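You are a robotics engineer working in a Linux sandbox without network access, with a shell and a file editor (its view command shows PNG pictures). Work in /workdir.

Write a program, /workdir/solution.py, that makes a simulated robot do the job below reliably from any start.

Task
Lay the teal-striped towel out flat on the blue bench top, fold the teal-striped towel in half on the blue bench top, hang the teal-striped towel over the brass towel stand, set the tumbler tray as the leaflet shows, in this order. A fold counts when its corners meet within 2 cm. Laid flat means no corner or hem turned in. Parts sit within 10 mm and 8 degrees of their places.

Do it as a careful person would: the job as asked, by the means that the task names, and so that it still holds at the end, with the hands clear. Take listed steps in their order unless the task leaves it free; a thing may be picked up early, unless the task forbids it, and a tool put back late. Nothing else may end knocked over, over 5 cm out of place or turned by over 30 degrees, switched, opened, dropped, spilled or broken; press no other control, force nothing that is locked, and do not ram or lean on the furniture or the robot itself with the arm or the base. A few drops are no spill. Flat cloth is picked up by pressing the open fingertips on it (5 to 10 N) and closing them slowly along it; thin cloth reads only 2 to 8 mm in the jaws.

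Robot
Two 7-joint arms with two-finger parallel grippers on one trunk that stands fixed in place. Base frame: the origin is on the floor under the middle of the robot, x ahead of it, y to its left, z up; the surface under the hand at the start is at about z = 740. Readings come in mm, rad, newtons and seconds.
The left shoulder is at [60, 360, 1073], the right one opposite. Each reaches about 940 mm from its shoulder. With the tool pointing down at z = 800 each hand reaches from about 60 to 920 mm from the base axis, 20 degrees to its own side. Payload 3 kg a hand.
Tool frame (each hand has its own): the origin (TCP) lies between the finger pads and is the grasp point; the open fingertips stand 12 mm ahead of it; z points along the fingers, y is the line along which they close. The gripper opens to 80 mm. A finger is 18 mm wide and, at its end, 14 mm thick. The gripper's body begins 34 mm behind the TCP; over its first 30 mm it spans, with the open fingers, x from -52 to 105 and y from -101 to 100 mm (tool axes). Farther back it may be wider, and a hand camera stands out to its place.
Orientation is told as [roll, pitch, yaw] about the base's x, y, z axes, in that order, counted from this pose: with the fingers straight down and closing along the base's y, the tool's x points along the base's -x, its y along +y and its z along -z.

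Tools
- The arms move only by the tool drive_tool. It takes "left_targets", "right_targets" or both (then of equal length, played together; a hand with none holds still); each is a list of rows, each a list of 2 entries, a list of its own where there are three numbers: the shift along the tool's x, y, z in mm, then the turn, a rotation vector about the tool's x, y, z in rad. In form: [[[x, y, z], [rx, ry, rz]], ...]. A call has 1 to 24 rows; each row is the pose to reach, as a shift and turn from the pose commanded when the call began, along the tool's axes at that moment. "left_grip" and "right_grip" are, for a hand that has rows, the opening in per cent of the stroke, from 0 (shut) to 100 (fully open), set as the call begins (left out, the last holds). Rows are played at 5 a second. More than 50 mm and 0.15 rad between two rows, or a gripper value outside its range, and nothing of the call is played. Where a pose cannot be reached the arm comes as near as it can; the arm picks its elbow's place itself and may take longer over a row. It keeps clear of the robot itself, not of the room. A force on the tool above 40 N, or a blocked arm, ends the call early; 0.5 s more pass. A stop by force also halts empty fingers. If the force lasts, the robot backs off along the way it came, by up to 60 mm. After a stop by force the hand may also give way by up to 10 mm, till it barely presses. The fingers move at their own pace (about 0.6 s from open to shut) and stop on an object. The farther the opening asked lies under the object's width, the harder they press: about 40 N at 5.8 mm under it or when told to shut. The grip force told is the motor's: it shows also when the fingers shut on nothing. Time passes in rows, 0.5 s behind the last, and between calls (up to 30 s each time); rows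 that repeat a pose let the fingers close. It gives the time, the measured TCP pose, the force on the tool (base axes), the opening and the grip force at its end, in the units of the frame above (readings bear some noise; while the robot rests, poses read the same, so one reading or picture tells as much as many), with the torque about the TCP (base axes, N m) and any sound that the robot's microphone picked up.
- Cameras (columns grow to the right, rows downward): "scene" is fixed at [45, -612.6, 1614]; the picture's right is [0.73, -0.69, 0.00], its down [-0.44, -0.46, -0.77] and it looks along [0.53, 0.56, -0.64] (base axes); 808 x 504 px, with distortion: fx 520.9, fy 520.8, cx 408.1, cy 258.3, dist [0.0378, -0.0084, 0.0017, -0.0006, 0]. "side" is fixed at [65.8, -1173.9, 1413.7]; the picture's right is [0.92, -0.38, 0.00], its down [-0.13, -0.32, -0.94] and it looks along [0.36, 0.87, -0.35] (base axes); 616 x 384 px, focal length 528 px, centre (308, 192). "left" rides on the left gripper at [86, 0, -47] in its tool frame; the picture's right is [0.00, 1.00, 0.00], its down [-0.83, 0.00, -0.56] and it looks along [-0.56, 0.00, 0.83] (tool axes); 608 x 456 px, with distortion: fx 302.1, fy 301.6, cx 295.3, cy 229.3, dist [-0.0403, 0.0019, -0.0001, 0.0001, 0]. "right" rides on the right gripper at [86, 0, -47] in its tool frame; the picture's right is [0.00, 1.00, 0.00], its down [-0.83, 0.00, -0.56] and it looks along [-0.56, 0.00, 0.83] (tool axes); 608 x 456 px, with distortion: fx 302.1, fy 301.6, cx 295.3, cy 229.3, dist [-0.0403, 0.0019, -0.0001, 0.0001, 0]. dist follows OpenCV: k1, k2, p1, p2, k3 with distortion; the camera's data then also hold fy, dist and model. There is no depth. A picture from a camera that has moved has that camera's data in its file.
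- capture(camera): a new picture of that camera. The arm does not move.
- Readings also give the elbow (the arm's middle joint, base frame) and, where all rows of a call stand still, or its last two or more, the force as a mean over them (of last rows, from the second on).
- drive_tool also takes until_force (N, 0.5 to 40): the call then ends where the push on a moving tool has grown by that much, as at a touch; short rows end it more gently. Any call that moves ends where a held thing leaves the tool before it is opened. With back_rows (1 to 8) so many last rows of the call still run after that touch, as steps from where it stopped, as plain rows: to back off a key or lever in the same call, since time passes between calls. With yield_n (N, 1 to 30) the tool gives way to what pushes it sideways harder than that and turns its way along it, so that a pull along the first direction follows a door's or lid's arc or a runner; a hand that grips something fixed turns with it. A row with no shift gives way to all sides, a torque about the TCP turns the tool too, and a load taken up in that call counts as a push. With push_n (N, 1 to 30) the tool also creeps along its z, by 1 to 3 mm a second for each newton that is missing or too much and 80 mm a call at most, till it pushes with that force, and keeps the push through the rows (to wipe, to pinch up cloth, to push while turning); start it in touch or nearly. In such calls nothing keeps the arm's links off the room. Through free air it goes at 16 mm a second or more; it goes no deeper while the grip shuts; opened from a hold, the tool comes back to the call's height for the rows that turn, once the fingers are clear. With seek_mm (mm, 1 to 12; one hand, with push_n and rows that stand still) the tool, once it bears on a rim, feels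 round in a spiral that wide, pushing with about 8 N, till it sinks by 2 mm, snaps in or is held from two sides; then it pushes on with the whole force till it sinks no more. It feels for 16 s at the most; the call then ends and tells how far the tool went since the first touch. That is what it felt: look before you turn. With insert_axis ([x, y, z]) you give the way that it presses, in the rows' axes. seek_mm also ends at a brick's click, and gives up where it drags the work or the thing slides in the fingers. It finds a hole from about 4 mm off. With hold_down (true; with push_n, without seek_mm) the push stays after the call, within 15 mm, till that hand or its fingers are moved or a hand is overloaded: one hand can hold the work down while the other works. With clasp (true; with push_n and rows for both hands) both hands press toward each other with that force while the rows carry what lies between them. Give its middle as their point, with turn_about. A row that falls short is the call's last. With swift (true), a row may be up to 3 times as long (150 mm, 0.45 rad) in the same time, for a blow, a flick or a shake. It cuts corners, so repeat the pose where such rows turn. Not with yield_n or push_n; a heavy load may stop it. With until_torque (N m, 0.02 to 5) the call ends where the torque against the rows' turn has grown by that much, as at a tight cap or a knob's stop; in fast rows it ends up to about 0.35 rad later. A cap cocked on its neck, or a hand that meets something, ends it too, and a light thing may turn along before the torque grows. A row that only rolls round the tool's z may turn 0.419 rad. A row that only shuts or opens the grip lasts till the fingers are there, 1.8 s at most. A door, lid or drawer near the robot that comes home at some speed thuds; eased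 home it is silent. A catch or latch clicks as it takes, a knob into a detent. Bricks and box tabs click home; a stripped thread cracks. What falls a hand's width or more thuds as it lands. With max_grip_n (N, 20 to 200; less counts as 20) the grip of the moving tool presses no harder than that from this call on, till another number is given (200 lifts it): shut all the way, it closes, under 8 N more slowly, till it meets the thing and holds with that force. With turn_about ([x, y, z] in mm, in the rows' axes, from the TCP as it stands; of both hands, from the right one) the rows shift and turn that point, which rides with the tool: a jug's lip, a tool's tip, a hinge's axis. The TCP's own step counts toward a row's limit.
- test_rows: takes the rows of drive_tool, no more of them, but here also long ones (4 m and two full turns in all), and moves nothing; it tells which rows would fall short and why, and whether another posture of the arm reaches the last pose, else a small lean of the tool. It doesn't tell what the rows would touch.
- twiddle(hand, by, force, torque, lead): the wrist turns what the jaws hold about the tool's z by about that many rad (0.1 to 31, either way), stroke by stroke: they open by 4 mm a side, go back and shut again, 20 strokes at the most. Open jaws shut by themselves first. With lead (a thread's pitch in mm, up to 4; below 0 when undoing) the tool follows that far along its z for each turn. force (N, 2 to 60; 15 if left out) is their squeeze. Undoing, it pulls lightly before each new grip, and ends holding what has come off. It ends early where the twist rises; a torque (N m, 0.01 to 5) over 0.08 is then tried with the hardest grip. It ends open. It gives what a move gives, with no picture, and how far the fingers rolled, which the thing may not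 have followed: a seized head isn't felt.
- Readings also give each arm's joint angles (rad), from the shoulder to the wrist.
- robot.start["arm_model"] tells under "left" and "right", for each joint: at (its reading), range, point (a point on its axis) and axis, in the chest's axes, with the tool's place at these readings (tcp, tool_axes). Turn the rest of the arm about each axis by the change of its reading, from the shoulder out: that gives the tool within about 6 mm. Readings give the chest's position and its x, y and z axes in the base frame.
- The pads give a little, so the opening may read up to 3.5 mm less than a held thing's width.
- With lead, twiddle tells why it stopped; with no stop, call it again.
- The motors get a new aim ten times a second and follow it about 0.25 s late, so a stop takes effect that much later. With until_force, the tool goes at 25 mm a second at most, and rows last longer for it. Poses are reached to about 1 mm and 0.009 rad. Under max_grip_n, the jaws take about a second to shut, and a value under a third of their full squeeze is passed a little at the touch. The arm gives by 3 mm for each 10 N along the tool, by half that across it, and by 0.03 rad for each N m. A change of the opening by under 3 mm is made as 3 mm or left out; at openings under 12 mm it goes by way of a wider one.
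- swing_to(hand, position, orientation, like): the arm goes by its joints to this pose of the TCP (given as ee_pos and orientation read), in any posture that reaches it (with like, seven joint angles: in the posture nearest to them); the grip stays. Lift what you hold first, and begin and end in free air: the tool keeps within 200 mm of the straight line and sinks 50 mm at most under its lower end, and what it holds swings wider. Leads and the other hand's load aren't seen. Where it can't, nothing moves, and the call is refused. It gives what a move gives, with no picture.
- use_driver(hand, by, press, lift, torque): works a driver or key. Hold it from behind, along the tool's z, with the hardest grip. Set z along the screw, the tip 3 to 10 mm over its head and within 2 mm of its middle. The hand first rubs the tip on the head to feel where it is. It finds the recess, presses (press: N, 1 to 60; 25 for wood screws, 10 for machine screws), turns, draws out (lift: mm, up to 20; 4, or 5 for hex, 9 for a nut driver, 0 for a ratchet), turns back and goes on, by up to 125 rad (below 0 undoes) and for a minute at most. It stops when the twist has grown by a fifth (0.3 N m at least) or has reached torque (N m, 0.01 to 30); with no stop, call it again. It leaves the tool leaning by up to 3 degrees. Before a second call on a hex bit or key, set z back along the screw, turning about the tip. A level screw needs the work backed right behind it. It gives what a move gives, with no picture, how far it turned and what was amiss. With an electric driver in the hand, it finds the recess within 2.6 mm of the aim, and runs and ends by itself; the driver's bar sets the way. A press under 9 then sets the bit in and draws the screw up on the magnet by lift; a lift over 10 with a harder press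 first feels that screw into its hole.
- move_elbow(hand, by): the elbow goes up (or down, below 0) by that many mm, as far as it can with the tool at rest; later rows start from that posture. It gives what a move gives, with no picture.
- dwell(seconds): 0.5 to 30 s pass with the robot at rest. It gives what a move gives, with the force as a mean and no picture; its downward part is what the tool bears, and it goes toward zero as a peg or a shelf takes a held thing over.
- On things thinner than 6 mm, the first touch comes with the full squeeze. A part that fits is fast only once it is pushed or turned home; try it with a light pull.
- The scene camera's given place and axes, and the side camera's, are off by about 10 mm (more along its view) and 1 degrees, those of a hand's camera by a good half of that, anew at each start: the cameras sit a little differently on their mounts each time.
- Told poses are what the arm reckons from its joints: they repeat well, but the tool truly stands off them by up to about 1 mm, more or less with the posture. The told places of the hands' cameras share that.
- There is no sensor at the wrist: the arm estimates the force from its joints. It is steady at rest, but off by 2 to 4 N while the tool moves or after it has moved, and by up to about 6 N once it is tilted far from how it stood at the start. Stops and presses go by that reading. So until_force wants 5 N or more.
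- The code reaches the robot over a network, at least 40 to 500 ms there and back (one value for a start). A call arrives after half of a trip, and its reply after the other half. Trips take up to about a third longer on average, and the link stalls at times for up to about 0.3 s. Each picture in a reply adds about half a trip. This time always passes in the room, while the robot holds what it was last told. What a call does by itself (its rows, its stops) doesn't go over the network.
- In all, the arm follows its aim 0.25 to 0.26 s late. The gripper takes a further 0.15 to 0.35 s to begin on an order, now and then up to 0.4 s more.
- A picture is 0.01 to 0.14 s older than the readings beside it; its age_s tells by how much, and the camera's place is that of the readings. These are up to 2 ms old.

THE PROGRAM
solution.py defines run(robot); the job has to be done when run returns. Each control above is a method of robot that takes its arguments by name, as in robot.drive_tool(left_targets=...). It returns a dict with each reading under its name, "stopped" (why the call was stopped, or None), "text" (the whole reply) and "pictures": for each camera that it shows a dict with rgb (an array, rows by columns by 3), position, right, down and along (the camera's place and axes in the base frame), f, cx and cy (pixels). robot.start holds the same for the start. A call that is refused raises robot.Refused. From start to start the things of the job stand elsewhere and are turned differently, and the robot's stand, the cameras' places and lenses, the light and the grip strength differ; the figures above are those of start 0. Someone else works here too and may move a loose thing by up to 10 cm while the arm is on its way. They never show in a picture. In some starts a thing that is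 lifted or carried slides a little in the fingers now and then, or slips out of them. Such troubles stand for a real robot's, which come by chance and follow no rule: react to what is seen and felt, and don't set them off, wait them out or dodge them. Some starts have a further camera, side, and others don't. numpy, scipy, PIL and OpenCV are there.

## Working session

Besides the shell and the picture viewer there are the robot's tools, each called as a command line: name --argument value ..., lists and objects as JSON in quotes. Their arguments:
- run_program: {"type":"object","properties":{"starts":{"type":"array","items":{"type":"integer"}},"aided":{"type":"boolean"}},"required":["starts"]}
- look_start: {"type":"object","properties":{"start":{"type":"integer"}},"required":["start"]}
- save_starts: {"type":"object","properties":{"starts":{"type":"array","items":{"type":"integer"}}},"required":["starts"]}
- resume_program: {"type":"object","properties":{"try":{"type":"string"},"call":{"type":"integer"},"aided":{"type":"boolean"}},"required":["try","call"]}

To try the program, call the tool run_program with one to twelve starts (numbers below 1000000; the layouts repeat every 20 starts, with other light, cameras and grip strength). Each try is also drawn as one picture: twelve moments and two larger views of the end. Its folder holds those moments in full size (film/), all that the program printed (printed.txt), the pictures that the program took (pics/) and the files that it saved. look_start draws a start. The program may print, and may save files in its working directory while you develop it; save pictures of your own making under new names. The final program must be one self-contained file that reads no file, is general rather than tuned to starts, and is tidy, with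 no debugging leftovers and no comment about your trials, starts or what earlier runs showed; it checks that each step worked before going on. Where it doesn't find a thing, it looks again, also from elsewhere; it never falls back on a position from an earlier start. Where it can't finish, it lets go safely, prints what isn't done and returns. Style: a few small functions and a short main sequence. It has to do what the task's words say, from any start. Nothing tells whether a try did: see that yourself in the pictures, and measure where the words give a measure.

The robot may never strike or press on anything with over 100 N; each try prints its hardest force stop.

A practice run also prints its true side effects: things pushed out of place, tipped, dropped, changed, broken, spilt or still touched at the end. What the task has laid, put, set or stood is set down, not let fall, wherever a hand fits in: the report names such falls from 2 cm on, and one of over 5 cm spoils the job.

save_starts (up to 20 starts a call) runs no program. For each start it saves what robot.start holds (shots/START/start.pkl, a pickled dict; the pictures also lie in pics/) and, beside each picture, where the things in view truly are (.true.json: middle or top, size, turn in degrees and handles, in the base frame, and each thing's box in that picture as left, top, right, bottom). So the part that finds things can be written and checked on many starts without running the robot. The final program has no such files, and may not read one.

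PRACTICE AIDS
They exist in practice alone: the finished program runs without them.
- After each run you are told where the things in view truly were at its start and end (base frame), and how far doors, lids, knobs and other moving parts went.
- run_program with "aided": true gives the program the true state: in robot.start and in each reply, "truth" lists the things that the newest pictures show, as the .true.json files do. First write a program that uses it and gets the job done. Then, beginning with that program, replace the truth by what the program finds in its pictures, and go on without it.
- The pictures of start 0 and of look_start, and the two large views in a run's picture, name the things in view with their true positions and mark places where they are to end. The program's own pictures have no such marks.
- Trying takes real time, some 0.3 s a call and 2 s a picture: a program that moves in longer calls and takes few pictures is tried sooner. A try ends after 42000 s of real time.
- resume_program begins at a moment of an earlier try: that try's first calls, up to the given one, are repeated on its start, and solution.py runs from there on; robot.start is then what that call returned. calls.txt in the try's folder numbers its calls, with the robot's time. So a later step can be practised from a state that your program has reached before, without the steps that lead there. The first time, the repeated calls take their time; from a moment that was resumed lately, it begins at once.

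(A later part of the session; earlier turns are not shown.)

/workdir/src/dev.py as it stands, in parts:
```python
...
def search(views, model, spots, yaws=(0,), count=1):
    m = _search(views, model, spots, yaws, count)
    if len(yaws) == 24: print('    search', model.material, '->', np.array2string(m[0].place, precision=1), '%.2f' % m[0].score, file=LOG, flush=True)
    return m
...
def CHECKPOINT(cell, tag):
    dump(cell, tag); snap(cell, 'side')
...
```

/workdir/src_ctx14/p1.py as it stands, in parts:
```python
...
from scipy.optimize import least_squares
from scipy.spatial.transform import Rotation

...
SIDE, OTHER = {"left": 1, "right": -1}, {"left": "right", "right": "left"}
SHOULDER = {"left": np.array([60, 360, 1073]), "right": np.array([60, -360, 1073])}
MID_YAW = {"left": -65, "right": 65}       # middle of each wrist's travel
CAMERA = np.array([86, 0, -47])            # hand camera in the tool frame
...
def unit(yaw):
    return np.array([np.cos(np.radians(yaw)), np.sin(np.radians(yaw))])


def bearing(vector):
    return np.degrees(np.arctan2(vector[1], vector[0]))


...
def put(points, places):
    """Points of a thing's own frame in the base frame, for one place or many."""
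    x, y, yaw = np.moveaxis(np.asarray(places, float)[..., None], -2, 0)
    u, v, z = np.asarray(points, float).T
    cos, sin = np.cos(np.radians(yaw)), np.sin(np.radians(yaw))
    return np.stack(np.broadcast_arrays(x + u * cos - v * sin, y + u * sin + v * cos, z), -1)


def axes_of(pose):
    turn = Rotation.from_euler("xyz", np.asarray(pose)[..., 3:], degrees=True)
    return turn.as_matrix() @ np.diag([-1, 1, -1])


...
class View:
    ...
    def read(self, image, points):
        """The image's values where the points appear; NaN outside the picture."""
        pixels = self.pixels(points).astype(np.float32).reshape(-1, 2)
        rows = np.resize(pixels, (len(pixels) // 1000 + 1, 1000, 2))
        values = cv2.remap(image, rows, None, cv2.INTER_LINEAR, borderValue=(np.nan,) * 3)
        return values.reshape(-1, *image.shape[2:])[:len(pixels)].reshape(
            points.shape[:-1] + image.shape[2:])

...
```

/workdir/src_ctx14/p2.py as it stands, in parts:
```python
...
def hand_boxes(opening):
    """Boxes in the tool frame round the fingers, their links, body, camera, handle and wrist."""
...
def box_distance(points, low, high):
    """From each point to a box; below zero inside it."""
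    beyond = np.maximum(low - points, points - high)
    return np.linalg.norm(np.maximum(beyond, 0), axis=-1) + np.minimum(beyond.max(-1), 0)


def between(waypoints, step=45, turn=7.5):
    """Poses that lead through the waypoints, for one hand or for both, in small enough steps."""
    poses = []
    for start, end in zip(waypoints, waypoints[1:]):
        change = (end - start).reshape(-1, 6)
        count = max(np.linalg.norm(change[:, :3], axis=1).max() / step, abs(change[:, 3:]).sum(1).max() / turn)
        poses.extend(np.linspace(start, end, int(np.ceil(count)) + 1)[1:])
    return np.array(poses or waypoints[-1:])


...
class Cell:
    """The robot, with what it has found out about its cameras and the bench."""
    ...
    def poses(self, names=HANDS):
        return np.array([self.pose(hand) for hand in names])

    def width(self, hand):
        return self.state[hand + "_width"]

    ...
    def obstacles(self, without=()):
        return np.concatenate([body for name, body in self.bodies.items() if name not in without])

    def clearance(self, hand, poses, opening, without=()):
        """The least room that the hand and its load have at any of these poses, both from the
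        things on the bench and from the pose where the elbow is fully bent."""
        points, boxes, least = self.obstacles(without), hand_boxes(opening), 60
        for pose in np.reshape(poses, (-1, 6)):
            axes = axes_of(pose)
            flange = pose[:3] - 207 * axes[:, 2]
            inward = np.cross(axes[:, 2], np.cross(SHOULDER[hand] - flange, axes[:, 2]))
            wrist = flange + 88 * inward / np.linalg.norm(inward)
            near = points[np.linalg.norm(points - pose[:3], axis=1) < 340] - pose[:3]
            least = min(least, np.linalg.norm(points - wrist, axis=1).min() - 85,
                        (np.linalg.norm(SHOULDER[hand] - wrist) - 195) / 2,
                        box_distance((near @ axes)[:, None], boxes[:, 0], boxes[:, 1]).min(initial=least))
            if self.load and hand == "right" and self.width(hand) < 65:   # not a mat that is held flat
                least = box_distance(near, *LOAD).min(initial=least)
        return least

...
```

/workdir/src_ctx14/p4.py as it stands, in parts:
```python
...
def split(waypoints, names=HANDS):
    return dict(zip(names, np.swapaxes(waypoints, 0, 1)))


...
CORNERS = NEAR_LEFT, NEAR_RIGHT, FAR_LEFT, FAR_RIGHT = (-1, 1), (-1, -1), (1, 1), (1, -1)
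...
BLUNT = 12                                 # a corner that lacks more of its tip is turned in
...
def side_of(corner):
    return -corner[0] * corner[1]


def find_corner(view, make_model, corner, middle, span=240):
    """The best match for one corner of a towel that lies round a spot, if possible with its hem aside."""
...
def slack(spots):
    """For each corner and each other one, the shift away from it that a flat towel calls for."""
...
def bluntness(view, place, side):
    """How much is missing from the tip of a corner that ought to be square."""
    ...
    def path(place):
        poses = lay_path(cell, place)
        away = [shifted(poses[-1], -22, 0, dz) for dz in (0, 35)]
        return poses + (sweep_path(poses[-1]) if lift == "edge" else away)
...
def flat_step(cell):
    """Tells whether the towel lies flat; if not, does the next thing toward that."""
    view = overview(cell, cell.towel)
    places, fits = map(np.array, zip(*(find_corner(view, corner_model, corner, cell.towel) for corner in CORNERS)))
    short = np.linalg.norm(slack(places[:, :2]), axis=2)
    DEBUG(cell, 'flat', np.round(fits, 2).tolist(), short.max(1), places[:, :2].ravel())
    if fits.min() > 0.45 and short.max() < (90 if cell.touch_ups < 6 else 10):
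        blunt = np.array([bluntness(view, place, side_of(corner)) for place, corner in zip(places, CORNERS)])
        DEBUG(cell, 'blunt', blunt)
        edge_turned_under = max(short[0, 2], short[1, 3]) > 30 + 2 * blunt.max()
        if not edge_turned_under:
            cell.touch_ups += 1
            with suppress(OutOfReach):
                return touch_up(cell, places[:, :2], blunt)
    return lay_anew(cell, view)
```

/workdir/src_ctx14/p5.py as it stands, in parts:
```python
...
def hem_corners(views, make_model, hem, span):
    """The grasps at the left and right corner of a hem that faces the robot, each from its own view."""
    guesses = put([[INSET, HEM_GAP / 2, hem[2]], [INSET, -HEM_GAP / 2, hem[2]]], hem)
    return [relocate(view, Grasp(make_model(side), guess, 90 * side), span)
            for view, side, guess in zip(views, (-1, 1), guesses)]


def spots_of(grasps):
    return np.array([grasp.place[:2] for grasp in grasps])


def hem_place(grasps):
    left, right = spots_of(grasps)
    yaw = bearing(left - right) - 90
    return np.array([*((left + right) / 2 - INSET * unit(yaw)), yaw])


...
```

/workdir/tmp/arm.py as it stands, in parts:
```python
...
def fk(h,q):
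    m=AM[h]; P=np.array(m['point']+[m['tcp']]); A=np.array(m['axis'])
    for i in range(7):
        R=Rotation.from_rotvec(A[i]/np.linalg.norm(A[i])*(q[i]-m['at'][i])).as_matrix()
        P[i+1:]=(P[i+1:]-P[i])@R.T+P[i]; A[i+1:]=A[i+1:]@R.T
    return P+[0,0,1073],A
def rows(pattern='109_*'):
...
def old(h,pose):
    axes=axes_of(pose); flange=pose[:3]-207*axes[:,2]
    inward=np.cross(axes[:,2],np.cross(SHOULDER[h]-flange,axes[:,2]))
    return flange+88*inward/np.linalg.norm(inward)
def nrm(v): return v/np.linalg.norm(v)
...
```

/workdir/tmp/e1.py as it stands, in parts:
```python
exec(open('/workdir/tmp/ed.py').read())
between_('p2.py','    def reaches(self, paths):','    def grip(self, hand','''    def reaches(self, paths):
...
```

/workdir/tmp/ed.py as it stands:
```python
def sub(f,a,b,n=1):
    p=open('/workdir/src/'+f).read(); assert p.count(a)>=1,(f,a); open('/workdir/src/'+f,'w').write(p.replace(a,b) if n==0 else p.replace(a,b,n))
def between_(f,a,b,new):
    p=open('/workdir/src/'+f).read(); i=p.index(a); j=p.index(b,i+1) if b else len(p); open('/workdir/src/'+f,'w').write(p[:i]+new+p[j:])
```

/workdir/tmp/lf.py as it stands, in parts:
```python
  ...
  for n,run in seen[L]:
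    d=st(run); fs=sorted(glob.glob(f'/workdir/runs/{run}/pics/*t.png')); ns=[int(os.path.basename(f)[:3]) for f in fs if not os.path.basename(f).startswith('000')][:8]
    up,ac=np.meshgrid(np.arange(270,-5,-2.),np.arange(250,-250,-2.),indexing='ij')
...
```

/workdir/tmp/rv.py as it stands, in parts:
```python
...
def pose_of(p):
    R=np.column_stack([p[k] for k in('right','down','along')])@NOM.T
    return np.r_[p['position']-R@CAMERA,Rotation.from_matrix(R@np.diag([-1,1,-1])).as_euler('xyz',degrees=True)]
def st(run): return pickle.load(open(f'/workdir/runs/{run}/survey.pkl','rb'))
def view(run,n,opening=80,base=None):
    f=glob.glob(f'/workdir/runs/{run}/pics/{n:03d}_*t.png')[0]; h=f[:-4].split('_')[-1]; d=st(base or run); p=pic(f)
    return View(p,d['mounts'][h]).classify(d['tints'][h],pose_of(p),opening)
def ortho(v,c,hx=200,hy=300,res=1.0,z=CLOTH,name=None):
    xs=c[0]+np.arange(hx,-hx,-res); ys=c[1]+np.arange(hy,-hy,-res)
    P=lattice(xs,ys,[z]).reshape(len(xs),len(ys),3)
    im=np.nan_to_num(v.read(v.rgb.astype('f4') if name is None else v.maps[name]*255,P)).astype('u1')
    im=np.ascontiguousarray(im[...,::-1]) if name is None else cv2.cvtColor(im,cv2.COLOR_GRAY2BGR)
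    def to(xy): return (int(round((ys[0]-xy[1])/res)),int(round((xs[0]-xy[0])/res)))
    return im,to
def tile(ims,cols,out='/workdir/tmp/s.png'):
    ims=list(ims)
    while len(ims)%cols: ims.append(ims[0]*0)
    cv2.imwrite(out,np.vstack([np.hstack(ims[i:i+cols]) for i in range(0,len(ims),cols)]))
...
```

```bash
cd /workdir && grep -h ODD runs/109_*/log.txt | cut -c1-260; cat >> tmp/arm.py <<'E'
def wrists(h,pose,swivels=(-25,0,25)):
    z=axes_of(pose)[:,2]; flange=pose[:3]-207*z; out=[]
    for s in swivels:
        wrist=flange
        for _ in range(4):
            d=SHOULDER[h]-wrist; L=np.linalg.norm(d); d=d/L
            a=np.arccos(np.clip((L*L+393**2-327**2)/(2*L*393),-1,1))+np.radians(12.1)
            up=Rotation.from_rotvec(d*np.radians(s)).apply(nrm(np.cross(d,np.cross([0,0,1],d))))
            f=(np.cos(a)*d+np.sin(a)*up)
            inward=nrm(np.cross(z,np.cross(wrist+384*f-flange,z)))
            wrist=flange+88*inward
        out.append((wrist,f,-SIDE[h]*np.cross(z,inward)))
    return out
def true_wrist(h,q):
    P,A=fk(h,q); return P[4],A[4]*SIDE[h],-SIDE[h]*A[5]
def room(pts,w,f,b):
    balls=[(w,60),(w+75*b,60),(w+75*b+80*f,50),(w+40*b+160*f,60),(w+240*f,60)]
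    return np.array([np.linalg.norm(pts-c,axis=1).min()-r for c,r in balls])
E
cat > tmp/arm2.py <<'E'
exec(open('/workdir/tmp/arm.py').read())
out=[]; S={}
extra=[('107_start1201',0,'x','left',[-0.044, 0.344, 0.012, 2.585, -2.208, 0.18, -0.531],np.r_[424.5, 330.7, 764.4,np.degrees([-0.002, 0.349, -2.69])])]
for run,t,w,h,q,pose in itertools.chain(extra,rows(sys.argv[1])):
    if run not in S: S[run]=np.concatenate([st(run)['bodies'][k] for k in ('stand','leaflet')])
    pts=S[run]
    tr=room(pts,*true_wrist(h,q))
    out.append((tr.min(),np.linalg.norm(pts-old(h,pose),axis=1).min()-85,np.array([room(pts,*x).min() for x in wrists(h,pose)]),tr,run[-4:],t,w[-40:],h,pose))
print('true'); 
for o in sorted(out,key=lambda o:o[0])[:25]: print('%.0f old %.0f'%o[:2],*o[2:])
print('model')
for o in sorted(out,key=lambda o:o[2].min())[:25]: print('%.0f old %.0f'%o[:2],*o[2:])
E
python3 tmp/arm2.py '109_*'
```

```text
    [161.8] ODD fold_step>raise_elbow ['left hand out of reach, approached as far as the arm can: row 1']
    [145.2] ODD fold_step>fold_over>lay_lower_half>raise_elbow ['left hand out of reach, approached as far as the arm can: row 1']
    [153.2] ODD fold_step>fold_over>release ["left hand out of reach, approached as far as the arm can: row 1 (row 1: the arm would meet the robot's body; short by 16.0 mm and 0.0 rad)"]
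    [169.4] ODD fold_step>fold_over>lay_lower_half>raise_elbow ['left hand out of reach, approached as far as the arm can: row 1']
    [179.5] ODD fold_step>fold_over>release ['left hand out of reach, approached as far as the arm can: row 1 (row 1: joint 4 at its end (1 is at the shoulder); short by 10.0 mm and 0.0 rad)']
    [464.2] ODD fold_step>fold_over>lay_lower_half>raise_elbow ['left hand out of reach, approached as far as the arm can: row 1']
    [162.1] ODD fold_step>fold_over>lay_lower_half>raise_elbow ['left hand out of reach, approached as far as the arm can: row 1']
    [170.3] ODD fold_step>fold_over>release ['left hand out of reach, approached as far as the arm can: row 1 (row 1: joint 4 at its end (1 is at the shoulder); short by 9.0 mm and 0.0 rad)']
true
-11 old 76 [125.7 -10.1  -1.7] [-10.5  17.2  83.6 134.8 210.7] 1201 0 x left [ 424.5  330.7  764.4   -0.1   20.  -154.1]
14 old 28 [136.2  53.7  15.2] [ 14.4  42.1  89.8 131.9 203.3] 1219 471.4 fold_step>fold_over>release left [292.2 147.8 773.8   0.1  -0.1 -91.9]
15 old 16 [119.2  39.6   9. ] [ 14.8  66.  109.9 140.8 204.4] 1225 180.2 fold_step>fold_over>release left [296.9 102.8 773.2   0.1   0.  -93.3]
16 old 24 [130.6  49.4  13. ] [ 16.   40.3  87.6 130.3 201.7] 1219 469.8 fold_step>fold_over>carry left [314.3 147.3 773.6   0.1  -0.1 -91.8]
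16 old 12 [113.3  36.5   6.1] [ 16.2  60.2 104.2 136.9 202.2] 1225 178.3 fold_step>fold_over>carry left [318.9 102.1 772.9   0.1   0.  -93.3]
21 old 22 [112.6  20.1  14.6] [ 20.5  48.6  95.3 135.3 205. ] 1219 267.7 ew>pinch_loose>pinch>close_on>touch_down left [330.3 179.2 756.8   0.2  10.  -93.9]
24 old 24 [109.8  49.1  12.7] [ 24.5  65.8  87.8 113.4 175. ] 1225 208.7 hang_step>pinch>close_on>press left [459.6  96.4 758.7   0.1   0.  -96.6]
29 old 29 [110.1  54.4  17.6] [ 29.4  74.1  92.6 113.2 172.2] 1225 204.5 hang_step>pinch>close_on>touch_down left [484.7  93.8 759.1  -0.3   0.  -96.7]
30 old 60 [167.5  73.5  20.8] [ 29.5  75.7 121.  153.  215.4] 1231 169.3 fold_step>fold_over>release left [337.3 293.  775.    0.1   0.1 -92.2]
31 old 13 [114.6  35.4   0.4] [ 30.7  91.  131.2 155.3 211.4] 1219 77.7 let_go>lay_down>put_down>release left [360.6 162.5 773.7   0.4   0.  -90.2]
31 old 62 [133.3  27.3  11.4] [ 31.1 102.5 144.8 166.  219.4] 1212 95.2 flat_step>touch_up>smooth>slide>press left [357.8 367.8 757.7   0.3  14.7 -64.9]
34 old 15 [114.1  40.3   1.2] [ 33.7  92.6 131.1 155.1 210.9] 1219 76.1 let_go>lay_down>put_down left [381.4 161.8 774.3   0.2  -0.1 -90.3]
34 old 30 [122.1  56.   11.7] [ 34.2  87.2 112.2 131.8 186.5] 1219 497.9 hang_step>pinch>close_on>press left [454.2 147.2 758.2   0.1  -0.3 -93.7]
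36 old 60 [166.8  80.1  23. ] [ 35.7  83.5 125.7 155.3 215.1] 1231 167.7 fold_step>fold_over>carry left [358.7 291.7 774.8   0.1   0.1 -92.2]
38 old 13 [114.9  39.4   0.1] [ 37.8 102.4 140.6 161.  213.4] 1219 201.4 >lay_anew>take_diagonal>put_down>release left [358.1 161.6 772.5   0.   -0.2 -90. ]
39 old 66 [138.8  36.4  19.3] [ 38.7 108.4 149.5 169.9 221.8] 1212 92.7 at_step>touch_up>smooth>slide>touch_down left [366.4 353.5 757.6   0.2  14.9 -64.8]
39 old 33 [121.6  58.9  16.2] [ 39.   94.  116.5 132.8 185.3] 1219 493.8 hang_step>pinch>close_on>touch_down left [478.4 145.4 759.4   0.   -0.1 -93.9]
40 old 15 [114.3  41.    0.3] [ 39.6 102.7 139.4 159.8 212.3] 1219 199.9 lat_step>lay_anew>take_diagonal>put_down left [379.7 161.6 772.4   0.   -0.2 -90. ]
41 old 43 [147.   88.8  -0.4] [ 41.1 112.  151.6 170.7 220.8] 1229 153.5 fold_step>fold_over>release left [344.4 317.6 773.7  -0.2  -0.3 -94.9]
42 old 30 [117.8  54.7  29.4] [ 41.8  98.8 148.1 177.3 236.5] 1225 181.6 fold_step>fold_over>release left [297.3 102.2 807.5   0.1   0.  -93.3]
43 old 38 [112.   62.8  31.2] [ 43.   86.8 117.1 141.4 201.2] 1225 200.5 hang_step>pinch>close_on>touch_down left [484.4  93.3 794.6   0.2  -0.2 -96.2]
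43 old 39 [89.2 44.5 41.3] [ 43.1  62.7 110.4 151.4 221. ] 1219 364.6 flat_step>lay_anew>spread>carry left [343.3 199.9 772.3   0.5  19.7 -89.9]
43 old 49 [83.1 38.8 20.9] [ 43.2 103.3 141.4 165.2 217.6] 1229 84.4 flat_step>touch_up>smooth>slide>press left [268.1 405.  758.4   0.1  42.1 -40. ]
44 old 43 [146.3  77.9   3. ] [ 43.7 111.7 150.8 170.4 220.6] 1229 151.9 fold_step>fold_over>carry left [366.1 315.7 774.2  -0.3  -0.3 -94.9]
44 old 21 [102.1  47.    4.1] [ 44.1 112.7 133.9 140.2 183.3] 1219 321.1 ew>pinch_loose>pinch>close_on>touch_down left [540.2 163.5 755.9  -0.1  -0.1 -92.7]
model
-11 old 76 [125.7 -10.1  -1.7] [-10.5  17.2  83.6 134.8 210.7] 1201 0 x left [ 424.5  330.7  764.4   -0.1   20.  -154.1]
41 old 43 [147.   88.8  -0.4] [ 41.1 112.  151.6 170.7 220.8] 1229 153.5 fold_step>fold_over>release left [344.4 317.6 773.7  -0.2  -0.3 -94.9]
38 old 13 [114.9  39.4   0.1] [ 37.8 102.4 140.6 161.  213.4] 1219 201.4 >lay_anew>take_diagonal>put_down>release left [358.1 161.6 772.5   0.   -0.2 -90. ]
40 old 15 [114.3  41.    0.3] [ 39.6 102.7 139.4 159.8 212.3] 1219 199.9 lat_step>lay_anew>take_diagonal>put_down left [379.7 161.6 772.4   0.   -0.2 -90. ]
31 old 13 [114.6  35.4   0.4] [ 30.7  91.  131.2 155.3 211.4] 1219 77.7 let_go>lay_down>put_down>release left [360.6 162.5 773.7   0.4   0.  -90.2]
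34 old 15 [114.1  40.3   1.2] [ 33.7  92.6 131.1 155.1 210.9] 1219 76.1 let_go>lay_down>put_down left [381.4 161.8 774.3   0.2  -0.1 -90.3]
44 old 43 [146.3  77.9   3. ] [ 43.7 111.7 150.8 170.4 220.6] 1229 151.9 fold_step>fold_over>carry left [366.1 315.7 774.2  -0.3  -0.3 -94.9]
44 old 21 [102.1  47.    4.1] [ 44.1 112.7 133.9 140.2 183.3] 1219 321.1 ew>pinch_loose>pinch>close_on>touch_down left [540.2 163.5 755.9  -0.1  -0.1 -92.7]
45 old 22 [102.9  47.    4.3] [ 45.  113.5 134.5 140.9 183.8] 1219 325.3 ay_anew>pinch_loose>pinch>close_on>press left [541.3 162.8 756.    0.3  -0.1 -92.3]
16 old 12 [113.3  36.5   6.1] [ 16.2  60.2 104.2 136.9 202.2] 1225 178.3 fold_step>fold_over>carry left [318.9 102.1 772.9   0.1   0.  -93.3]
15 old 16 [119.2  39.6   9. ] [ 14.8  66.  109.9 140.8 204.4] 1225 180.2 fold_step>fold_over>release left [296.9 102.8 773.2   0.1   0.  -93.3]
71 old 41 [116.7  66.    9.5] [ 70.9 143.5 176.  186.6 227.1] 1223 82.4 flat_step>touch_up>untuck>slide>press left [565.8 270.9 756.4   0.4  -0.2 -64.9]
72 old 41 [116.   65.6  10.4] [ 71.7 144.3 177.6 188.8 229.6] 1223 78.1 at_step>touch_up>untuck>slide>touch_down left [564.8 271.3 756.9   0.    0.2 -64.9]
31 old 62 [133.3  27.3  11.4] [ 31.1 102.5 144.8 166.  219.4] 1212 95.2 flat_step>touch_up>smooth>slide>press left [357.8 367.8 757.7   0.3  14.7 -64.9]
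34 old 30 [122.1  56.   11.7] [ 34.2  87.2 112.2 131.8 186.5] 1219 497.9 hang_step>pinch>close_on>press left [454.2 147.2 758.2   0.1  -0.3 -93.7]
24 old 24 [109.8  49.1  12.7] [ 24.5  65.8  87.8 113.4 175. ] 1225 208.7 hang_step>pinch>close_on>press left [459.6  96.4 758.7   0.1   0.  -96.6]
16 old 24 [130.6  49.4  13. ] [ 16.   40.3  87.6 130.3 201.7] 1219 469.8 fold_step>fold_over>carry left [314.3 147.3 773.6   0.1  -0.1 -91.8]
21 old 22 [112.6  20.1  14.6] [ 20.5  48.6  95.3 135.3 205. ] 1219 267.7 ew>pinch_loose>pinch>close_on>touch_down left [330.3 179.2 756.8   0.2  10.  -93.9]
14 old 28 [136.2  53.7  15.2] [ 14.4  42.1  89.8 131.9 203.3] 1219 471.4 fold_step>fold_over>release left [292.2 147.8 773.8   0.1  -0.1 -91.9]
71 old 49 [139.   75.   15.4] [ 71.  145.2 171.8 176.5 212.8] 1229 184.0 hang_step>pinch>close_on>press left [507.2 306.4 758.2   0.3  -0.1 -95.5]
69 old 55 [149.4  83.9  15.4] [ 68.6 142.4 177.5 188.4 230.4] 1215 205.2 fold_step>fold_over>carry left [383.4 196.8 774.   -0.3  -0.2 -92.6]
39 old 33 [121.6  58.9  16.2] [ 39.   94.  116.5 132.8 185.3] 1219 493.8 hang_step>pinch>close_on>touch_down left [478.4 145.4 759.4   0.   -0.1 -93.9]
29 old 29 [110.1  54.4  17.6] [ 29.4  74.1  92.6 113.2 172.2] 1225 204.5 hang_step>pinch>close_on>touch_down left [484.7  93.8 759.1  -0.3   0.  -96.7]
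78 old 65 [158.3  95.3  18.4] [ 78.3 152.2 186.6 195.6 235.7] 1215 206.8 fold_step>fold_over>release left [361.2 197.4 774.2  -0.3  -0.2 -92.6]
39 old 66 [138.8  36.4  19.3] [ 38.7 108.4 149.5 169.9 221.8] 1212 92.7 at_step>touch_up>smooth>slide>touch_down left [366.4 353.5 757.6   0.2  14.9 -64.8]
```

```bash
cd /workdir && python3 - <<'E'
exec(open('/workdir/tmp/ed.py').read())
sub('p1.py','MID_YAW = {','UPPER_ARM, FOREARM = 327, 393\nMID_YAW = {')
sub('p1.py','from scipy.spatial.transform','from scipy.spatial.distance import cdist\nfrom scipy.spatial.transform')
sub('p2.py','''def between(waypoints''','''def wrist_spots(hand, poses):
    """The wrist lies off the hand's axis, toward the forearm. Gives where that is if the forearm
    comes straight from the shoulder, and where if it comes from a raised elbow."""
    along = axes_of(poses)[..., 2]
    wrist = flange = poses[:, :3] - 207 * along

    def toward(points):
        across = np.cross(along, np.cross(points - flange, along))
        return flange + 88 * across / np.linalg.norm(across, axis=1, keepdims=True)
    for _ in range(4):
        back = (SHOULDER[hand] - wrist).T
        span = np.linalg.norm(back, axis=0)
        bend = np.arccos(np.minimum((span ** 2 + FOREARM ** 2 - UPPER_ARM ** 2) / (2 * FOREARM * span), 1))
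        level, up = FOREARM * unit(np.degrees(np.arcsin(back[2] / span) + bend) + 12)
        wrist = toward(wrist + np.column_stack([*level * unit(bearing(back)), up]))
    return toward(SHOULDER[hand]), wrist


def between(waypoints''')
between_('p2.py','        points, boxes, least = self.obstacles','            if self.load and hand == "right" and self.width(hand) < 65','''        points, boxes, poses = self.obstacles(without), hand_boxes(opening), np.reshape(poses, (-1, 6))
        wrists = wrist_spots(hand, poses)
        least = min(60, cdist(points, np.concatenate(wrists)).min() - 85,
                    (cdist([SHOULDER[hand]], wrists[0]).min() - 195) / 2)
        for pose, axes in zip(poses, axes_of(poses)):
            near = points[np.linalg.norm(points - pose[:3], axis=1) < 340] - pose[:3]
            least = box_distance((near @ axes)[:, None], boxes[:, 0], boxes[:, 1]).min(initial=least)
''')
E
grep -n -A16 "def clearance" src/p2.py
cat > tmp/fl.py <<'E'
exec(open('/workdir/tmp/rv.py').read())
run=sys.argv[1]; d=st(run)
class R: start={}
c=Cell(R); c.__dict__.update(d)
tw=np.array([550,110,0.])
for n in map(int,sys.argv[2].split(',')):
    v=view(run,n,0)
    places,fits=map(np.array,zip(*(find_corner(v,corner_model,k,tw) for k in CORNERS)))
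    short=np.linalg.norm(slack(places[:,:2]),axis=2)
    print(n,np.round(fits,2).tolist(),'short',short[np.triu_indices(4,1)],'blunt',np.array([bluntness(v,p,side_of(k)) for p,k in zip(places,CORNERS)]),places[:,:2].ravel().round())
print(d['places'])
print(c.clearance('left',[np.r_[424.5, 330.7, 764.4,np.degrees([-0.002, 0.349, -2.69])]],36))
E
python3 tmp/fl.py 107_start1201 71,86,101,115,129,143,156,173,187,253,349,392
```

```text
97:    def clearance(self, hand, poses, opening, without=()):
98-        """The least room that the hand and its load have at any of these poses, both from the
99-        things on the bench and from the pose where the elbow is fully bent."""
100-        points, boxes, poses = self.obstacles(without), hand_boxes(opening), np.reshape(poses, (-1, 6))
101-        wrists = wrist_spots(hand, poses)
102-        least = min(60, cdist(points, np.concatenate(wrists)).min() - 85,
103-                    (cdist([SHOULDER[hand]], wrists[0]).min() - 195) / 2)
104-        for pose, axes in zip(poses, axes_of(poses)):
105-            near = points[np.linalg.norm(points - pose[:3], axis=1) < 340] - pose[:3]
106-            least = box_distance((near @ axes)[:, None], boxes[:, 0], boxes[:, 1]).min(initial=least)
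107-            if self.load and hand == "right" and self.width(hand) < 65:   # not a mat that is held flat
108-                least = box_distance(near, *LOAD).min(initial=least)
109-        return least
110-
111-    def reaches(self, paths):
112-        """Whether the hands can follow these waypoints from where they are."""
113-        poses = between([self.poses(paths), *np.stack(list(paths.values()), 1)], step=1000, turn=100)
71 [0.93, 0.8, 0.86, 0.68] short [ 4.9  0.8 18.4  6.5 29.9  5.7] blunt [ 4.5  8.2  4.5 26.9] [ 426.  335.  439. -100.  683.  340.  667.  -94.]
86 [0.92, 0.82, 0.87, 0.68] short [ 4.1  0.3 19.7  5.6 29.7  7.3] blunt [ 3.7  7.5  4.5 29.5] [ 426.  335.  438. -100.  683.  340.  666.  -92.]
101 [0.91, 0.82, 0.87, 0.66] short [ 4.3  1.4 21.3  6.1 28.6  9.6] blunt [ 3.   9.   4.5 29. ] [ 426.  334.  438. -101.  683.  339.  667.  -91.]
115 [0.92, 0.83, 0.87, 0.67] short [ 3.5  0.5 22.2  6.2 29.8 11.2] blunt [ 3.8  8.5  4.5 28.4] [ 426.  335.  439. -101.  683.  339.  667.  -89.]
129 [0.92, 0.84, 0.87, 0.65] short [ 3.9  0.9 24.3  5.6 29.6 12.4] blunt [ 3.   8.6  4.5 29.7] [ 426.  335.  437. -101.  683.  339.  665.  -88.]
143 [0.92, 0.83, 0.86, 0.68] short [ 4.   0.4 24.8  6.5 33.  12. ] blunt [ 3.   7.5  4.5 29.8] [ 426.  335.  439. -101.  683.  339.  663.  -88.]
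156 [0.92, 0.83, 0.86, 0.69] short [ 3.8  0.9 25.6  6.1 32.  13.1] blunt [ 3.   7.7  4.5 27. ] [ 426.  335.  438. -101.  683.  339.  664.  -87.]
173 [0.91, 0.84, 0.89, 0.68] short [ 3.6  0.3 25.5  4.7 31.4 12.2] blunt [ 4.5  8.3  4.5 25.5] [ 426.  335.  438. -102.  683.  340.  664.  -87.]
187 [0.91, 0.84, 0.89, 0.7] short [ 4.   1.  27.   4.2 29.3 13.8] blunt [ 3.   7.1  4.5 26.1] [ 426.  334.  437. -102.  683.  340.  665.  -85.]
253 [0.93, 0.84, 0.9, 0.68] short [ 4.1  0.  29.4  5.  31.4 16.5] blunt [ 3.   8.3  4.2 26. ] [ 425.  335.  438. -101.  683.  340.  663.  -83.]
349 [0.92, 0.85, 0.87, 0.67] short [ 3.6  1.6 35.4  5.6 32.  22.9] blunt [ 4.5  7.4  4.5 25.6] [ 427.  334.  438. -102.  683.  339.  663.  -78.]
392 [0.77, 0.9, 0.86, 0.9] short [4.8 1.6 5.  3.2 7.9 0. ] blunt [3.2 6.  6.  6. ] [ 440.  351.  395.  -82.  695.  327.  643. -111.]
{'leaflet': array([ 797.5, -140.3,   -1.5]), 'stand': array([609.2, 409.2,  -0.2]), 'tray': array([ 479.3, -162.9,   84.7]), 'rack': array([ 718.8, -203.5,   19.8]), 'green': array([ 740.6, -304.3,    0. ]), 'brown': array([ 656.3, -333.5,    0. ])}
-35.11741049564955
```

```bash
cd /workdir && python3 - <<'E'
import glob,re,numpy as np
for f in sorted(glob.glob('runs/*/log.txt')):
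    if int(f[5:8])<75: continue
    seq=[];b=None
    for l in open(f):
        m=re.match(r'\[ *([\d.]+)\] (blunt|untuck|smooth|spread|CHECKPOINT flat)(.*)',l)
        if not m: continue
        if m[2]=='blunt': b=np.array(m[3].strip(' []').split(),float)
        elif m[2]=='untuck': seq.append('U%d:%d'%(b.argmax(),b.max()))
        else: seq.append({'smooth':'s','spread':'|','CHECKPOINT flat':'OK'}[m[2]])
    if any(s[0]=='U' for s in seq): print(f[5:-8],' '.join(seq))
E
sed -n '56,80p' runs/107_start1201/calls.txt | tr '\n' ';'
```

```text
081_start701 | U3:30 U3:29 U3:29 U3:27 U3:26 U3:25 | | | | | | s s s OK
081_start703 | U0:31 s OK
081_start708 | | s U3:12 OK
56 107.6 s capture;57 108.5 s test_rows;58 111.7 s drive_tool;59 112.9 s drive_tool;60 116.8 s drive_tool;61 118.0 s drive_tool;62 122.0 s drive_tool;63 123.7 s drive_tool;64 124.1 s test_rows;65 127.4 s drive_tool;66 127.8 s test_rows;67 129.0 s drive_tool;68 129.3 s capture;69 130.2 s test_rows;70 133.5 s drive_tool;71 134.7 s drive_tool;72 138.4 s drive_tool;73 139.6 s drive_tool;74 143.7 s drive_tool;75 145.1 s drive_tool;76 145.5 s test_rows;77 148.8 s drive_tool;78 149.2 s test_rows;79 150.4 s drive_tool;80 150.8 s capture;Traceback (most recent call last):
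  File "<stdin>", line 8, in <module>
ValueError: could not convert string to float: '29.]'
```

```bash
cd /workdir && cat > tmp/ut.py <<'E'
import glob,re,numpy as np,sys
for f in sorted(glob.glob('runs/*/log.txt')):
    if int(f[5:8])<int(sys.argv[1]): continue
    seq=[];b=None
    for l in open(f):
        m=re.match(r'\[ *([\d.]+)\] (blunt|untuck|smooth|spread|CHECKPOINT flat)(.*)',l)
        if not m: continue
        if m[2]=='blunt': b=np.array(re.search(r'\[(.*?)\]',m[3])[1].split(),float)
        elif m[2]=='untuck' and b is not None: seq.append('U%d:%d'%(b.argmax(),b.max()))
        elif m[2]!='untuck': seq.append({'smooth':'s','spread':'|','CHECKPOINT flat':'OK'}[m[2]])
    if any(s[0]=='U' for s in seq) or int(f[14:-8])%20==1: print(f[5:-8],' '.join(seq))
E
python3 tmp/ut.py 40
```

```text
041_start1 
043_start1 U3:22 U1:18 s OK
043_start10 U0:33 OK
043_start5 U0:32 s s s s OK
043_start9 U0:15 s OK
045_start12 | | U1:13 s s
046_start13 | | | | | U0:21 U0:20 s
048_start12 | | s U0:26 U0:25 U0:25 U0:23
048_start13 | | | U1:12 s
048_start17 | | U1:12 s
048_start3 | | | U3:26 s
049_start209 | U0:25 s OK
054_start301 | OK | | s OK
054_start305 | U0:30 | OK
054_start329 | s s OK U3:12
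055_start301 
056_start301 
057_start301 
058_start301 
060_start401 | s s OK
060_start409 | | U0:23 | | | | | s OK
061_start500 | U0:30 s OK
061_start529 | U0:39 U0:31 s OK
068_start601 | s OK
068_start609 | U0:14 | | | s s OK
068_start618 | U0:24 OK
081_start701 | U3:30 U3:29 U3:29 U3:27 U3:26 U3:25 | | | | | | s s s OK
081_start703 | U0:31 s OK
081_start708 | | s U3:12 OK
082_start701 
083_start701 
084_start701 
088_start720 | U0:27 U0:33 OK
088_start721 | s s OK
096_start1001 | U3:32 OK | | s OK
096_start1007 | U0:30 OK
104_start1021 | | | OK
104_start1031 | | | | | U0:28 |
104_start1038 | | U1:14 U1:12 U1:13 s s s | s OK
105_start1101 | OK
105_start1109 | U0:20 U0:17 U0:16 U0:15 U0:16 U0:15 | | s OK
106_start1120 | | | s s s s s s | U1:19
106_start1121 | | U1:23 U1:19 | s OK
106_start1127 | | | s U2:38 s OK
106_start1137 | | | s s U3:23 U3:23 U3:23 U3:22 | s OK
109_start1215 | U0:34 s OK
109_start1223 | U0:24 s OK
```

```bash
cd /workdir && python3 - <<'E'
exec(open('/workdir/tmp/ed.py').read())
sub('p4.py','''        if not edge_turned_under:
''','''        corner_stays_under = blunt.max() > BLUNT and cell.touch_ups > 2
        if not (edge_turned_under or corner_stays_under):
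''')
E
cat > tmp/chk.py <<'E'
# chk.py pattern : flat and folded state of runs without a log -> tmp/s.png (flat), tmp/s2.png (fold)
exec(open('/workdir/tmp/rv.py').read())
flat_ims,fold_ims=[],[]
for r in sorted(glob.glob(f'/workdir/runs/{sys.argv[1]}')):
    run=os.path.basename(r); d=st(run)
    fs=[f for f in sorted(glob.glob(r+'/pics/*t.png'),key=lambda f:int(os.path.basename(f).split('_')[0])) if not os.path.basename(f).startswith('000')][8:]
    info=[(int(os.path.basename(f).split('_')[0]),f[:-4].split('_')[-1],pose_of(pic(f))) for f in fs]
    pairs=[i for i in range(len(info)-1) if info[i][1]=='left' and info[i+1][1]=='right' and info[i+1][0]==info[i][0]+1 and abs(info[i][2][2]-860)<12 and abs(info[i+1][2][2]-860)<12]
    i=pairs[-1]
    over=[k for k in range(len(info)) if info[k][1]=='left' and info[k][2][2]>1000 and info[k][2][5]>-40]
    tw=np.array([max(d['front']+190,380),d['places']['stand'][1]-310,0])
    for k in [k for k in over if k<i][::-1]:
        if info[k][2][2]<1115: continue
        v=view(run,info[k][0],0)
        places,fits=map(np.array,zip(*(find_corner(v,corner_model,c,tw) for c in CORNERS)))
        short=np.linalg.norm(slack(places[:,:2]),axis=2).max()
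        blunt=max(bluntness(v,p,side_of(c)) for p,c in zip(places,CORNERS)); break
    im,_=ortho(v,places[:,:2].mean(0),200,310,1.25); cv2.putText(im,'%s %d'%(run[-4:],info[k][0]),(5,18),0,.6,(0,0,255),2); flat_ims.append(im)
    L,R=info[i][2],info[i+1][2]; hem=np.array([*((L[:2]+R[:2])/2-[115,0]),0])
    lower=hem_corners([view(run,info[i][0],4),view(run,info[i+1][0],4)],corner_model,hem,60)
    v=view(run,info[[k for k in over if k>i][0]][0],0)
    upper=hem_corners([v,v],upper_model,hem_place(lower),120)
    err=np.linalg.norm(spots_of(upper)-spots_of(lower),axis=1)
    im,_=ortho(v,put([[110,0,0]],hem_place(lower))[0],160,200,0.8); cv2.putText(im,run[-4:],(5,18),0,.6,(0,0,255),2); fold_ims.append(im)
    print(run,'flat: short %.0f blunt %.0f'%(short,blunt),'folds',len(pairs),'corner gaps',err.round())
tile(flat_ims,3); tile(fold_ims,3,'/workdir/tmp/s2.png')
E
python3 tmp/chk.py '107_*'
```

```text
107_start1200 flat: short 5 blunt 6 folds 1 corner gaps [ 6. 10.]
107_start1201 flat: short 8 blunt 6 folds 1 corner gaps [ 8. 10.]
107_start1202 flat: short 7 blunt 6 folds 1 corner gaps [ 4. 13.]
107_start1203 flat: short 1 blunt 5 folds 1 corner gaps [ 5. 12.]
107_start1204 flat: short 4 blunt 6 folds 1 corner gaps [ 8. 12.]
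107_start1205 flat: short 8 blunt 8 folds 1 corner gaps [ 8. 11.]
107_start1206 flat: short 5 blunt 6 folds 1 corner gaps [ 5. 13.]
107_start1207 flat: short 8 blunt 11 folds 1 corner gaps [ 5. 10.]
107_start1208 flat: short 7 blunt 7 folds 1 corner gaps [ 4. 10.]
107_start1209 flat: short 3 blunt 4 folds 1 corner gaps [3. 9.]
107_start1210 flat: short 8 blunt 7 folds 1 corner gaps [ 8. 11.]
107_start1211 flat: short 8 blunt 6 folds 1 corner gaps [ 7. 11.]
```

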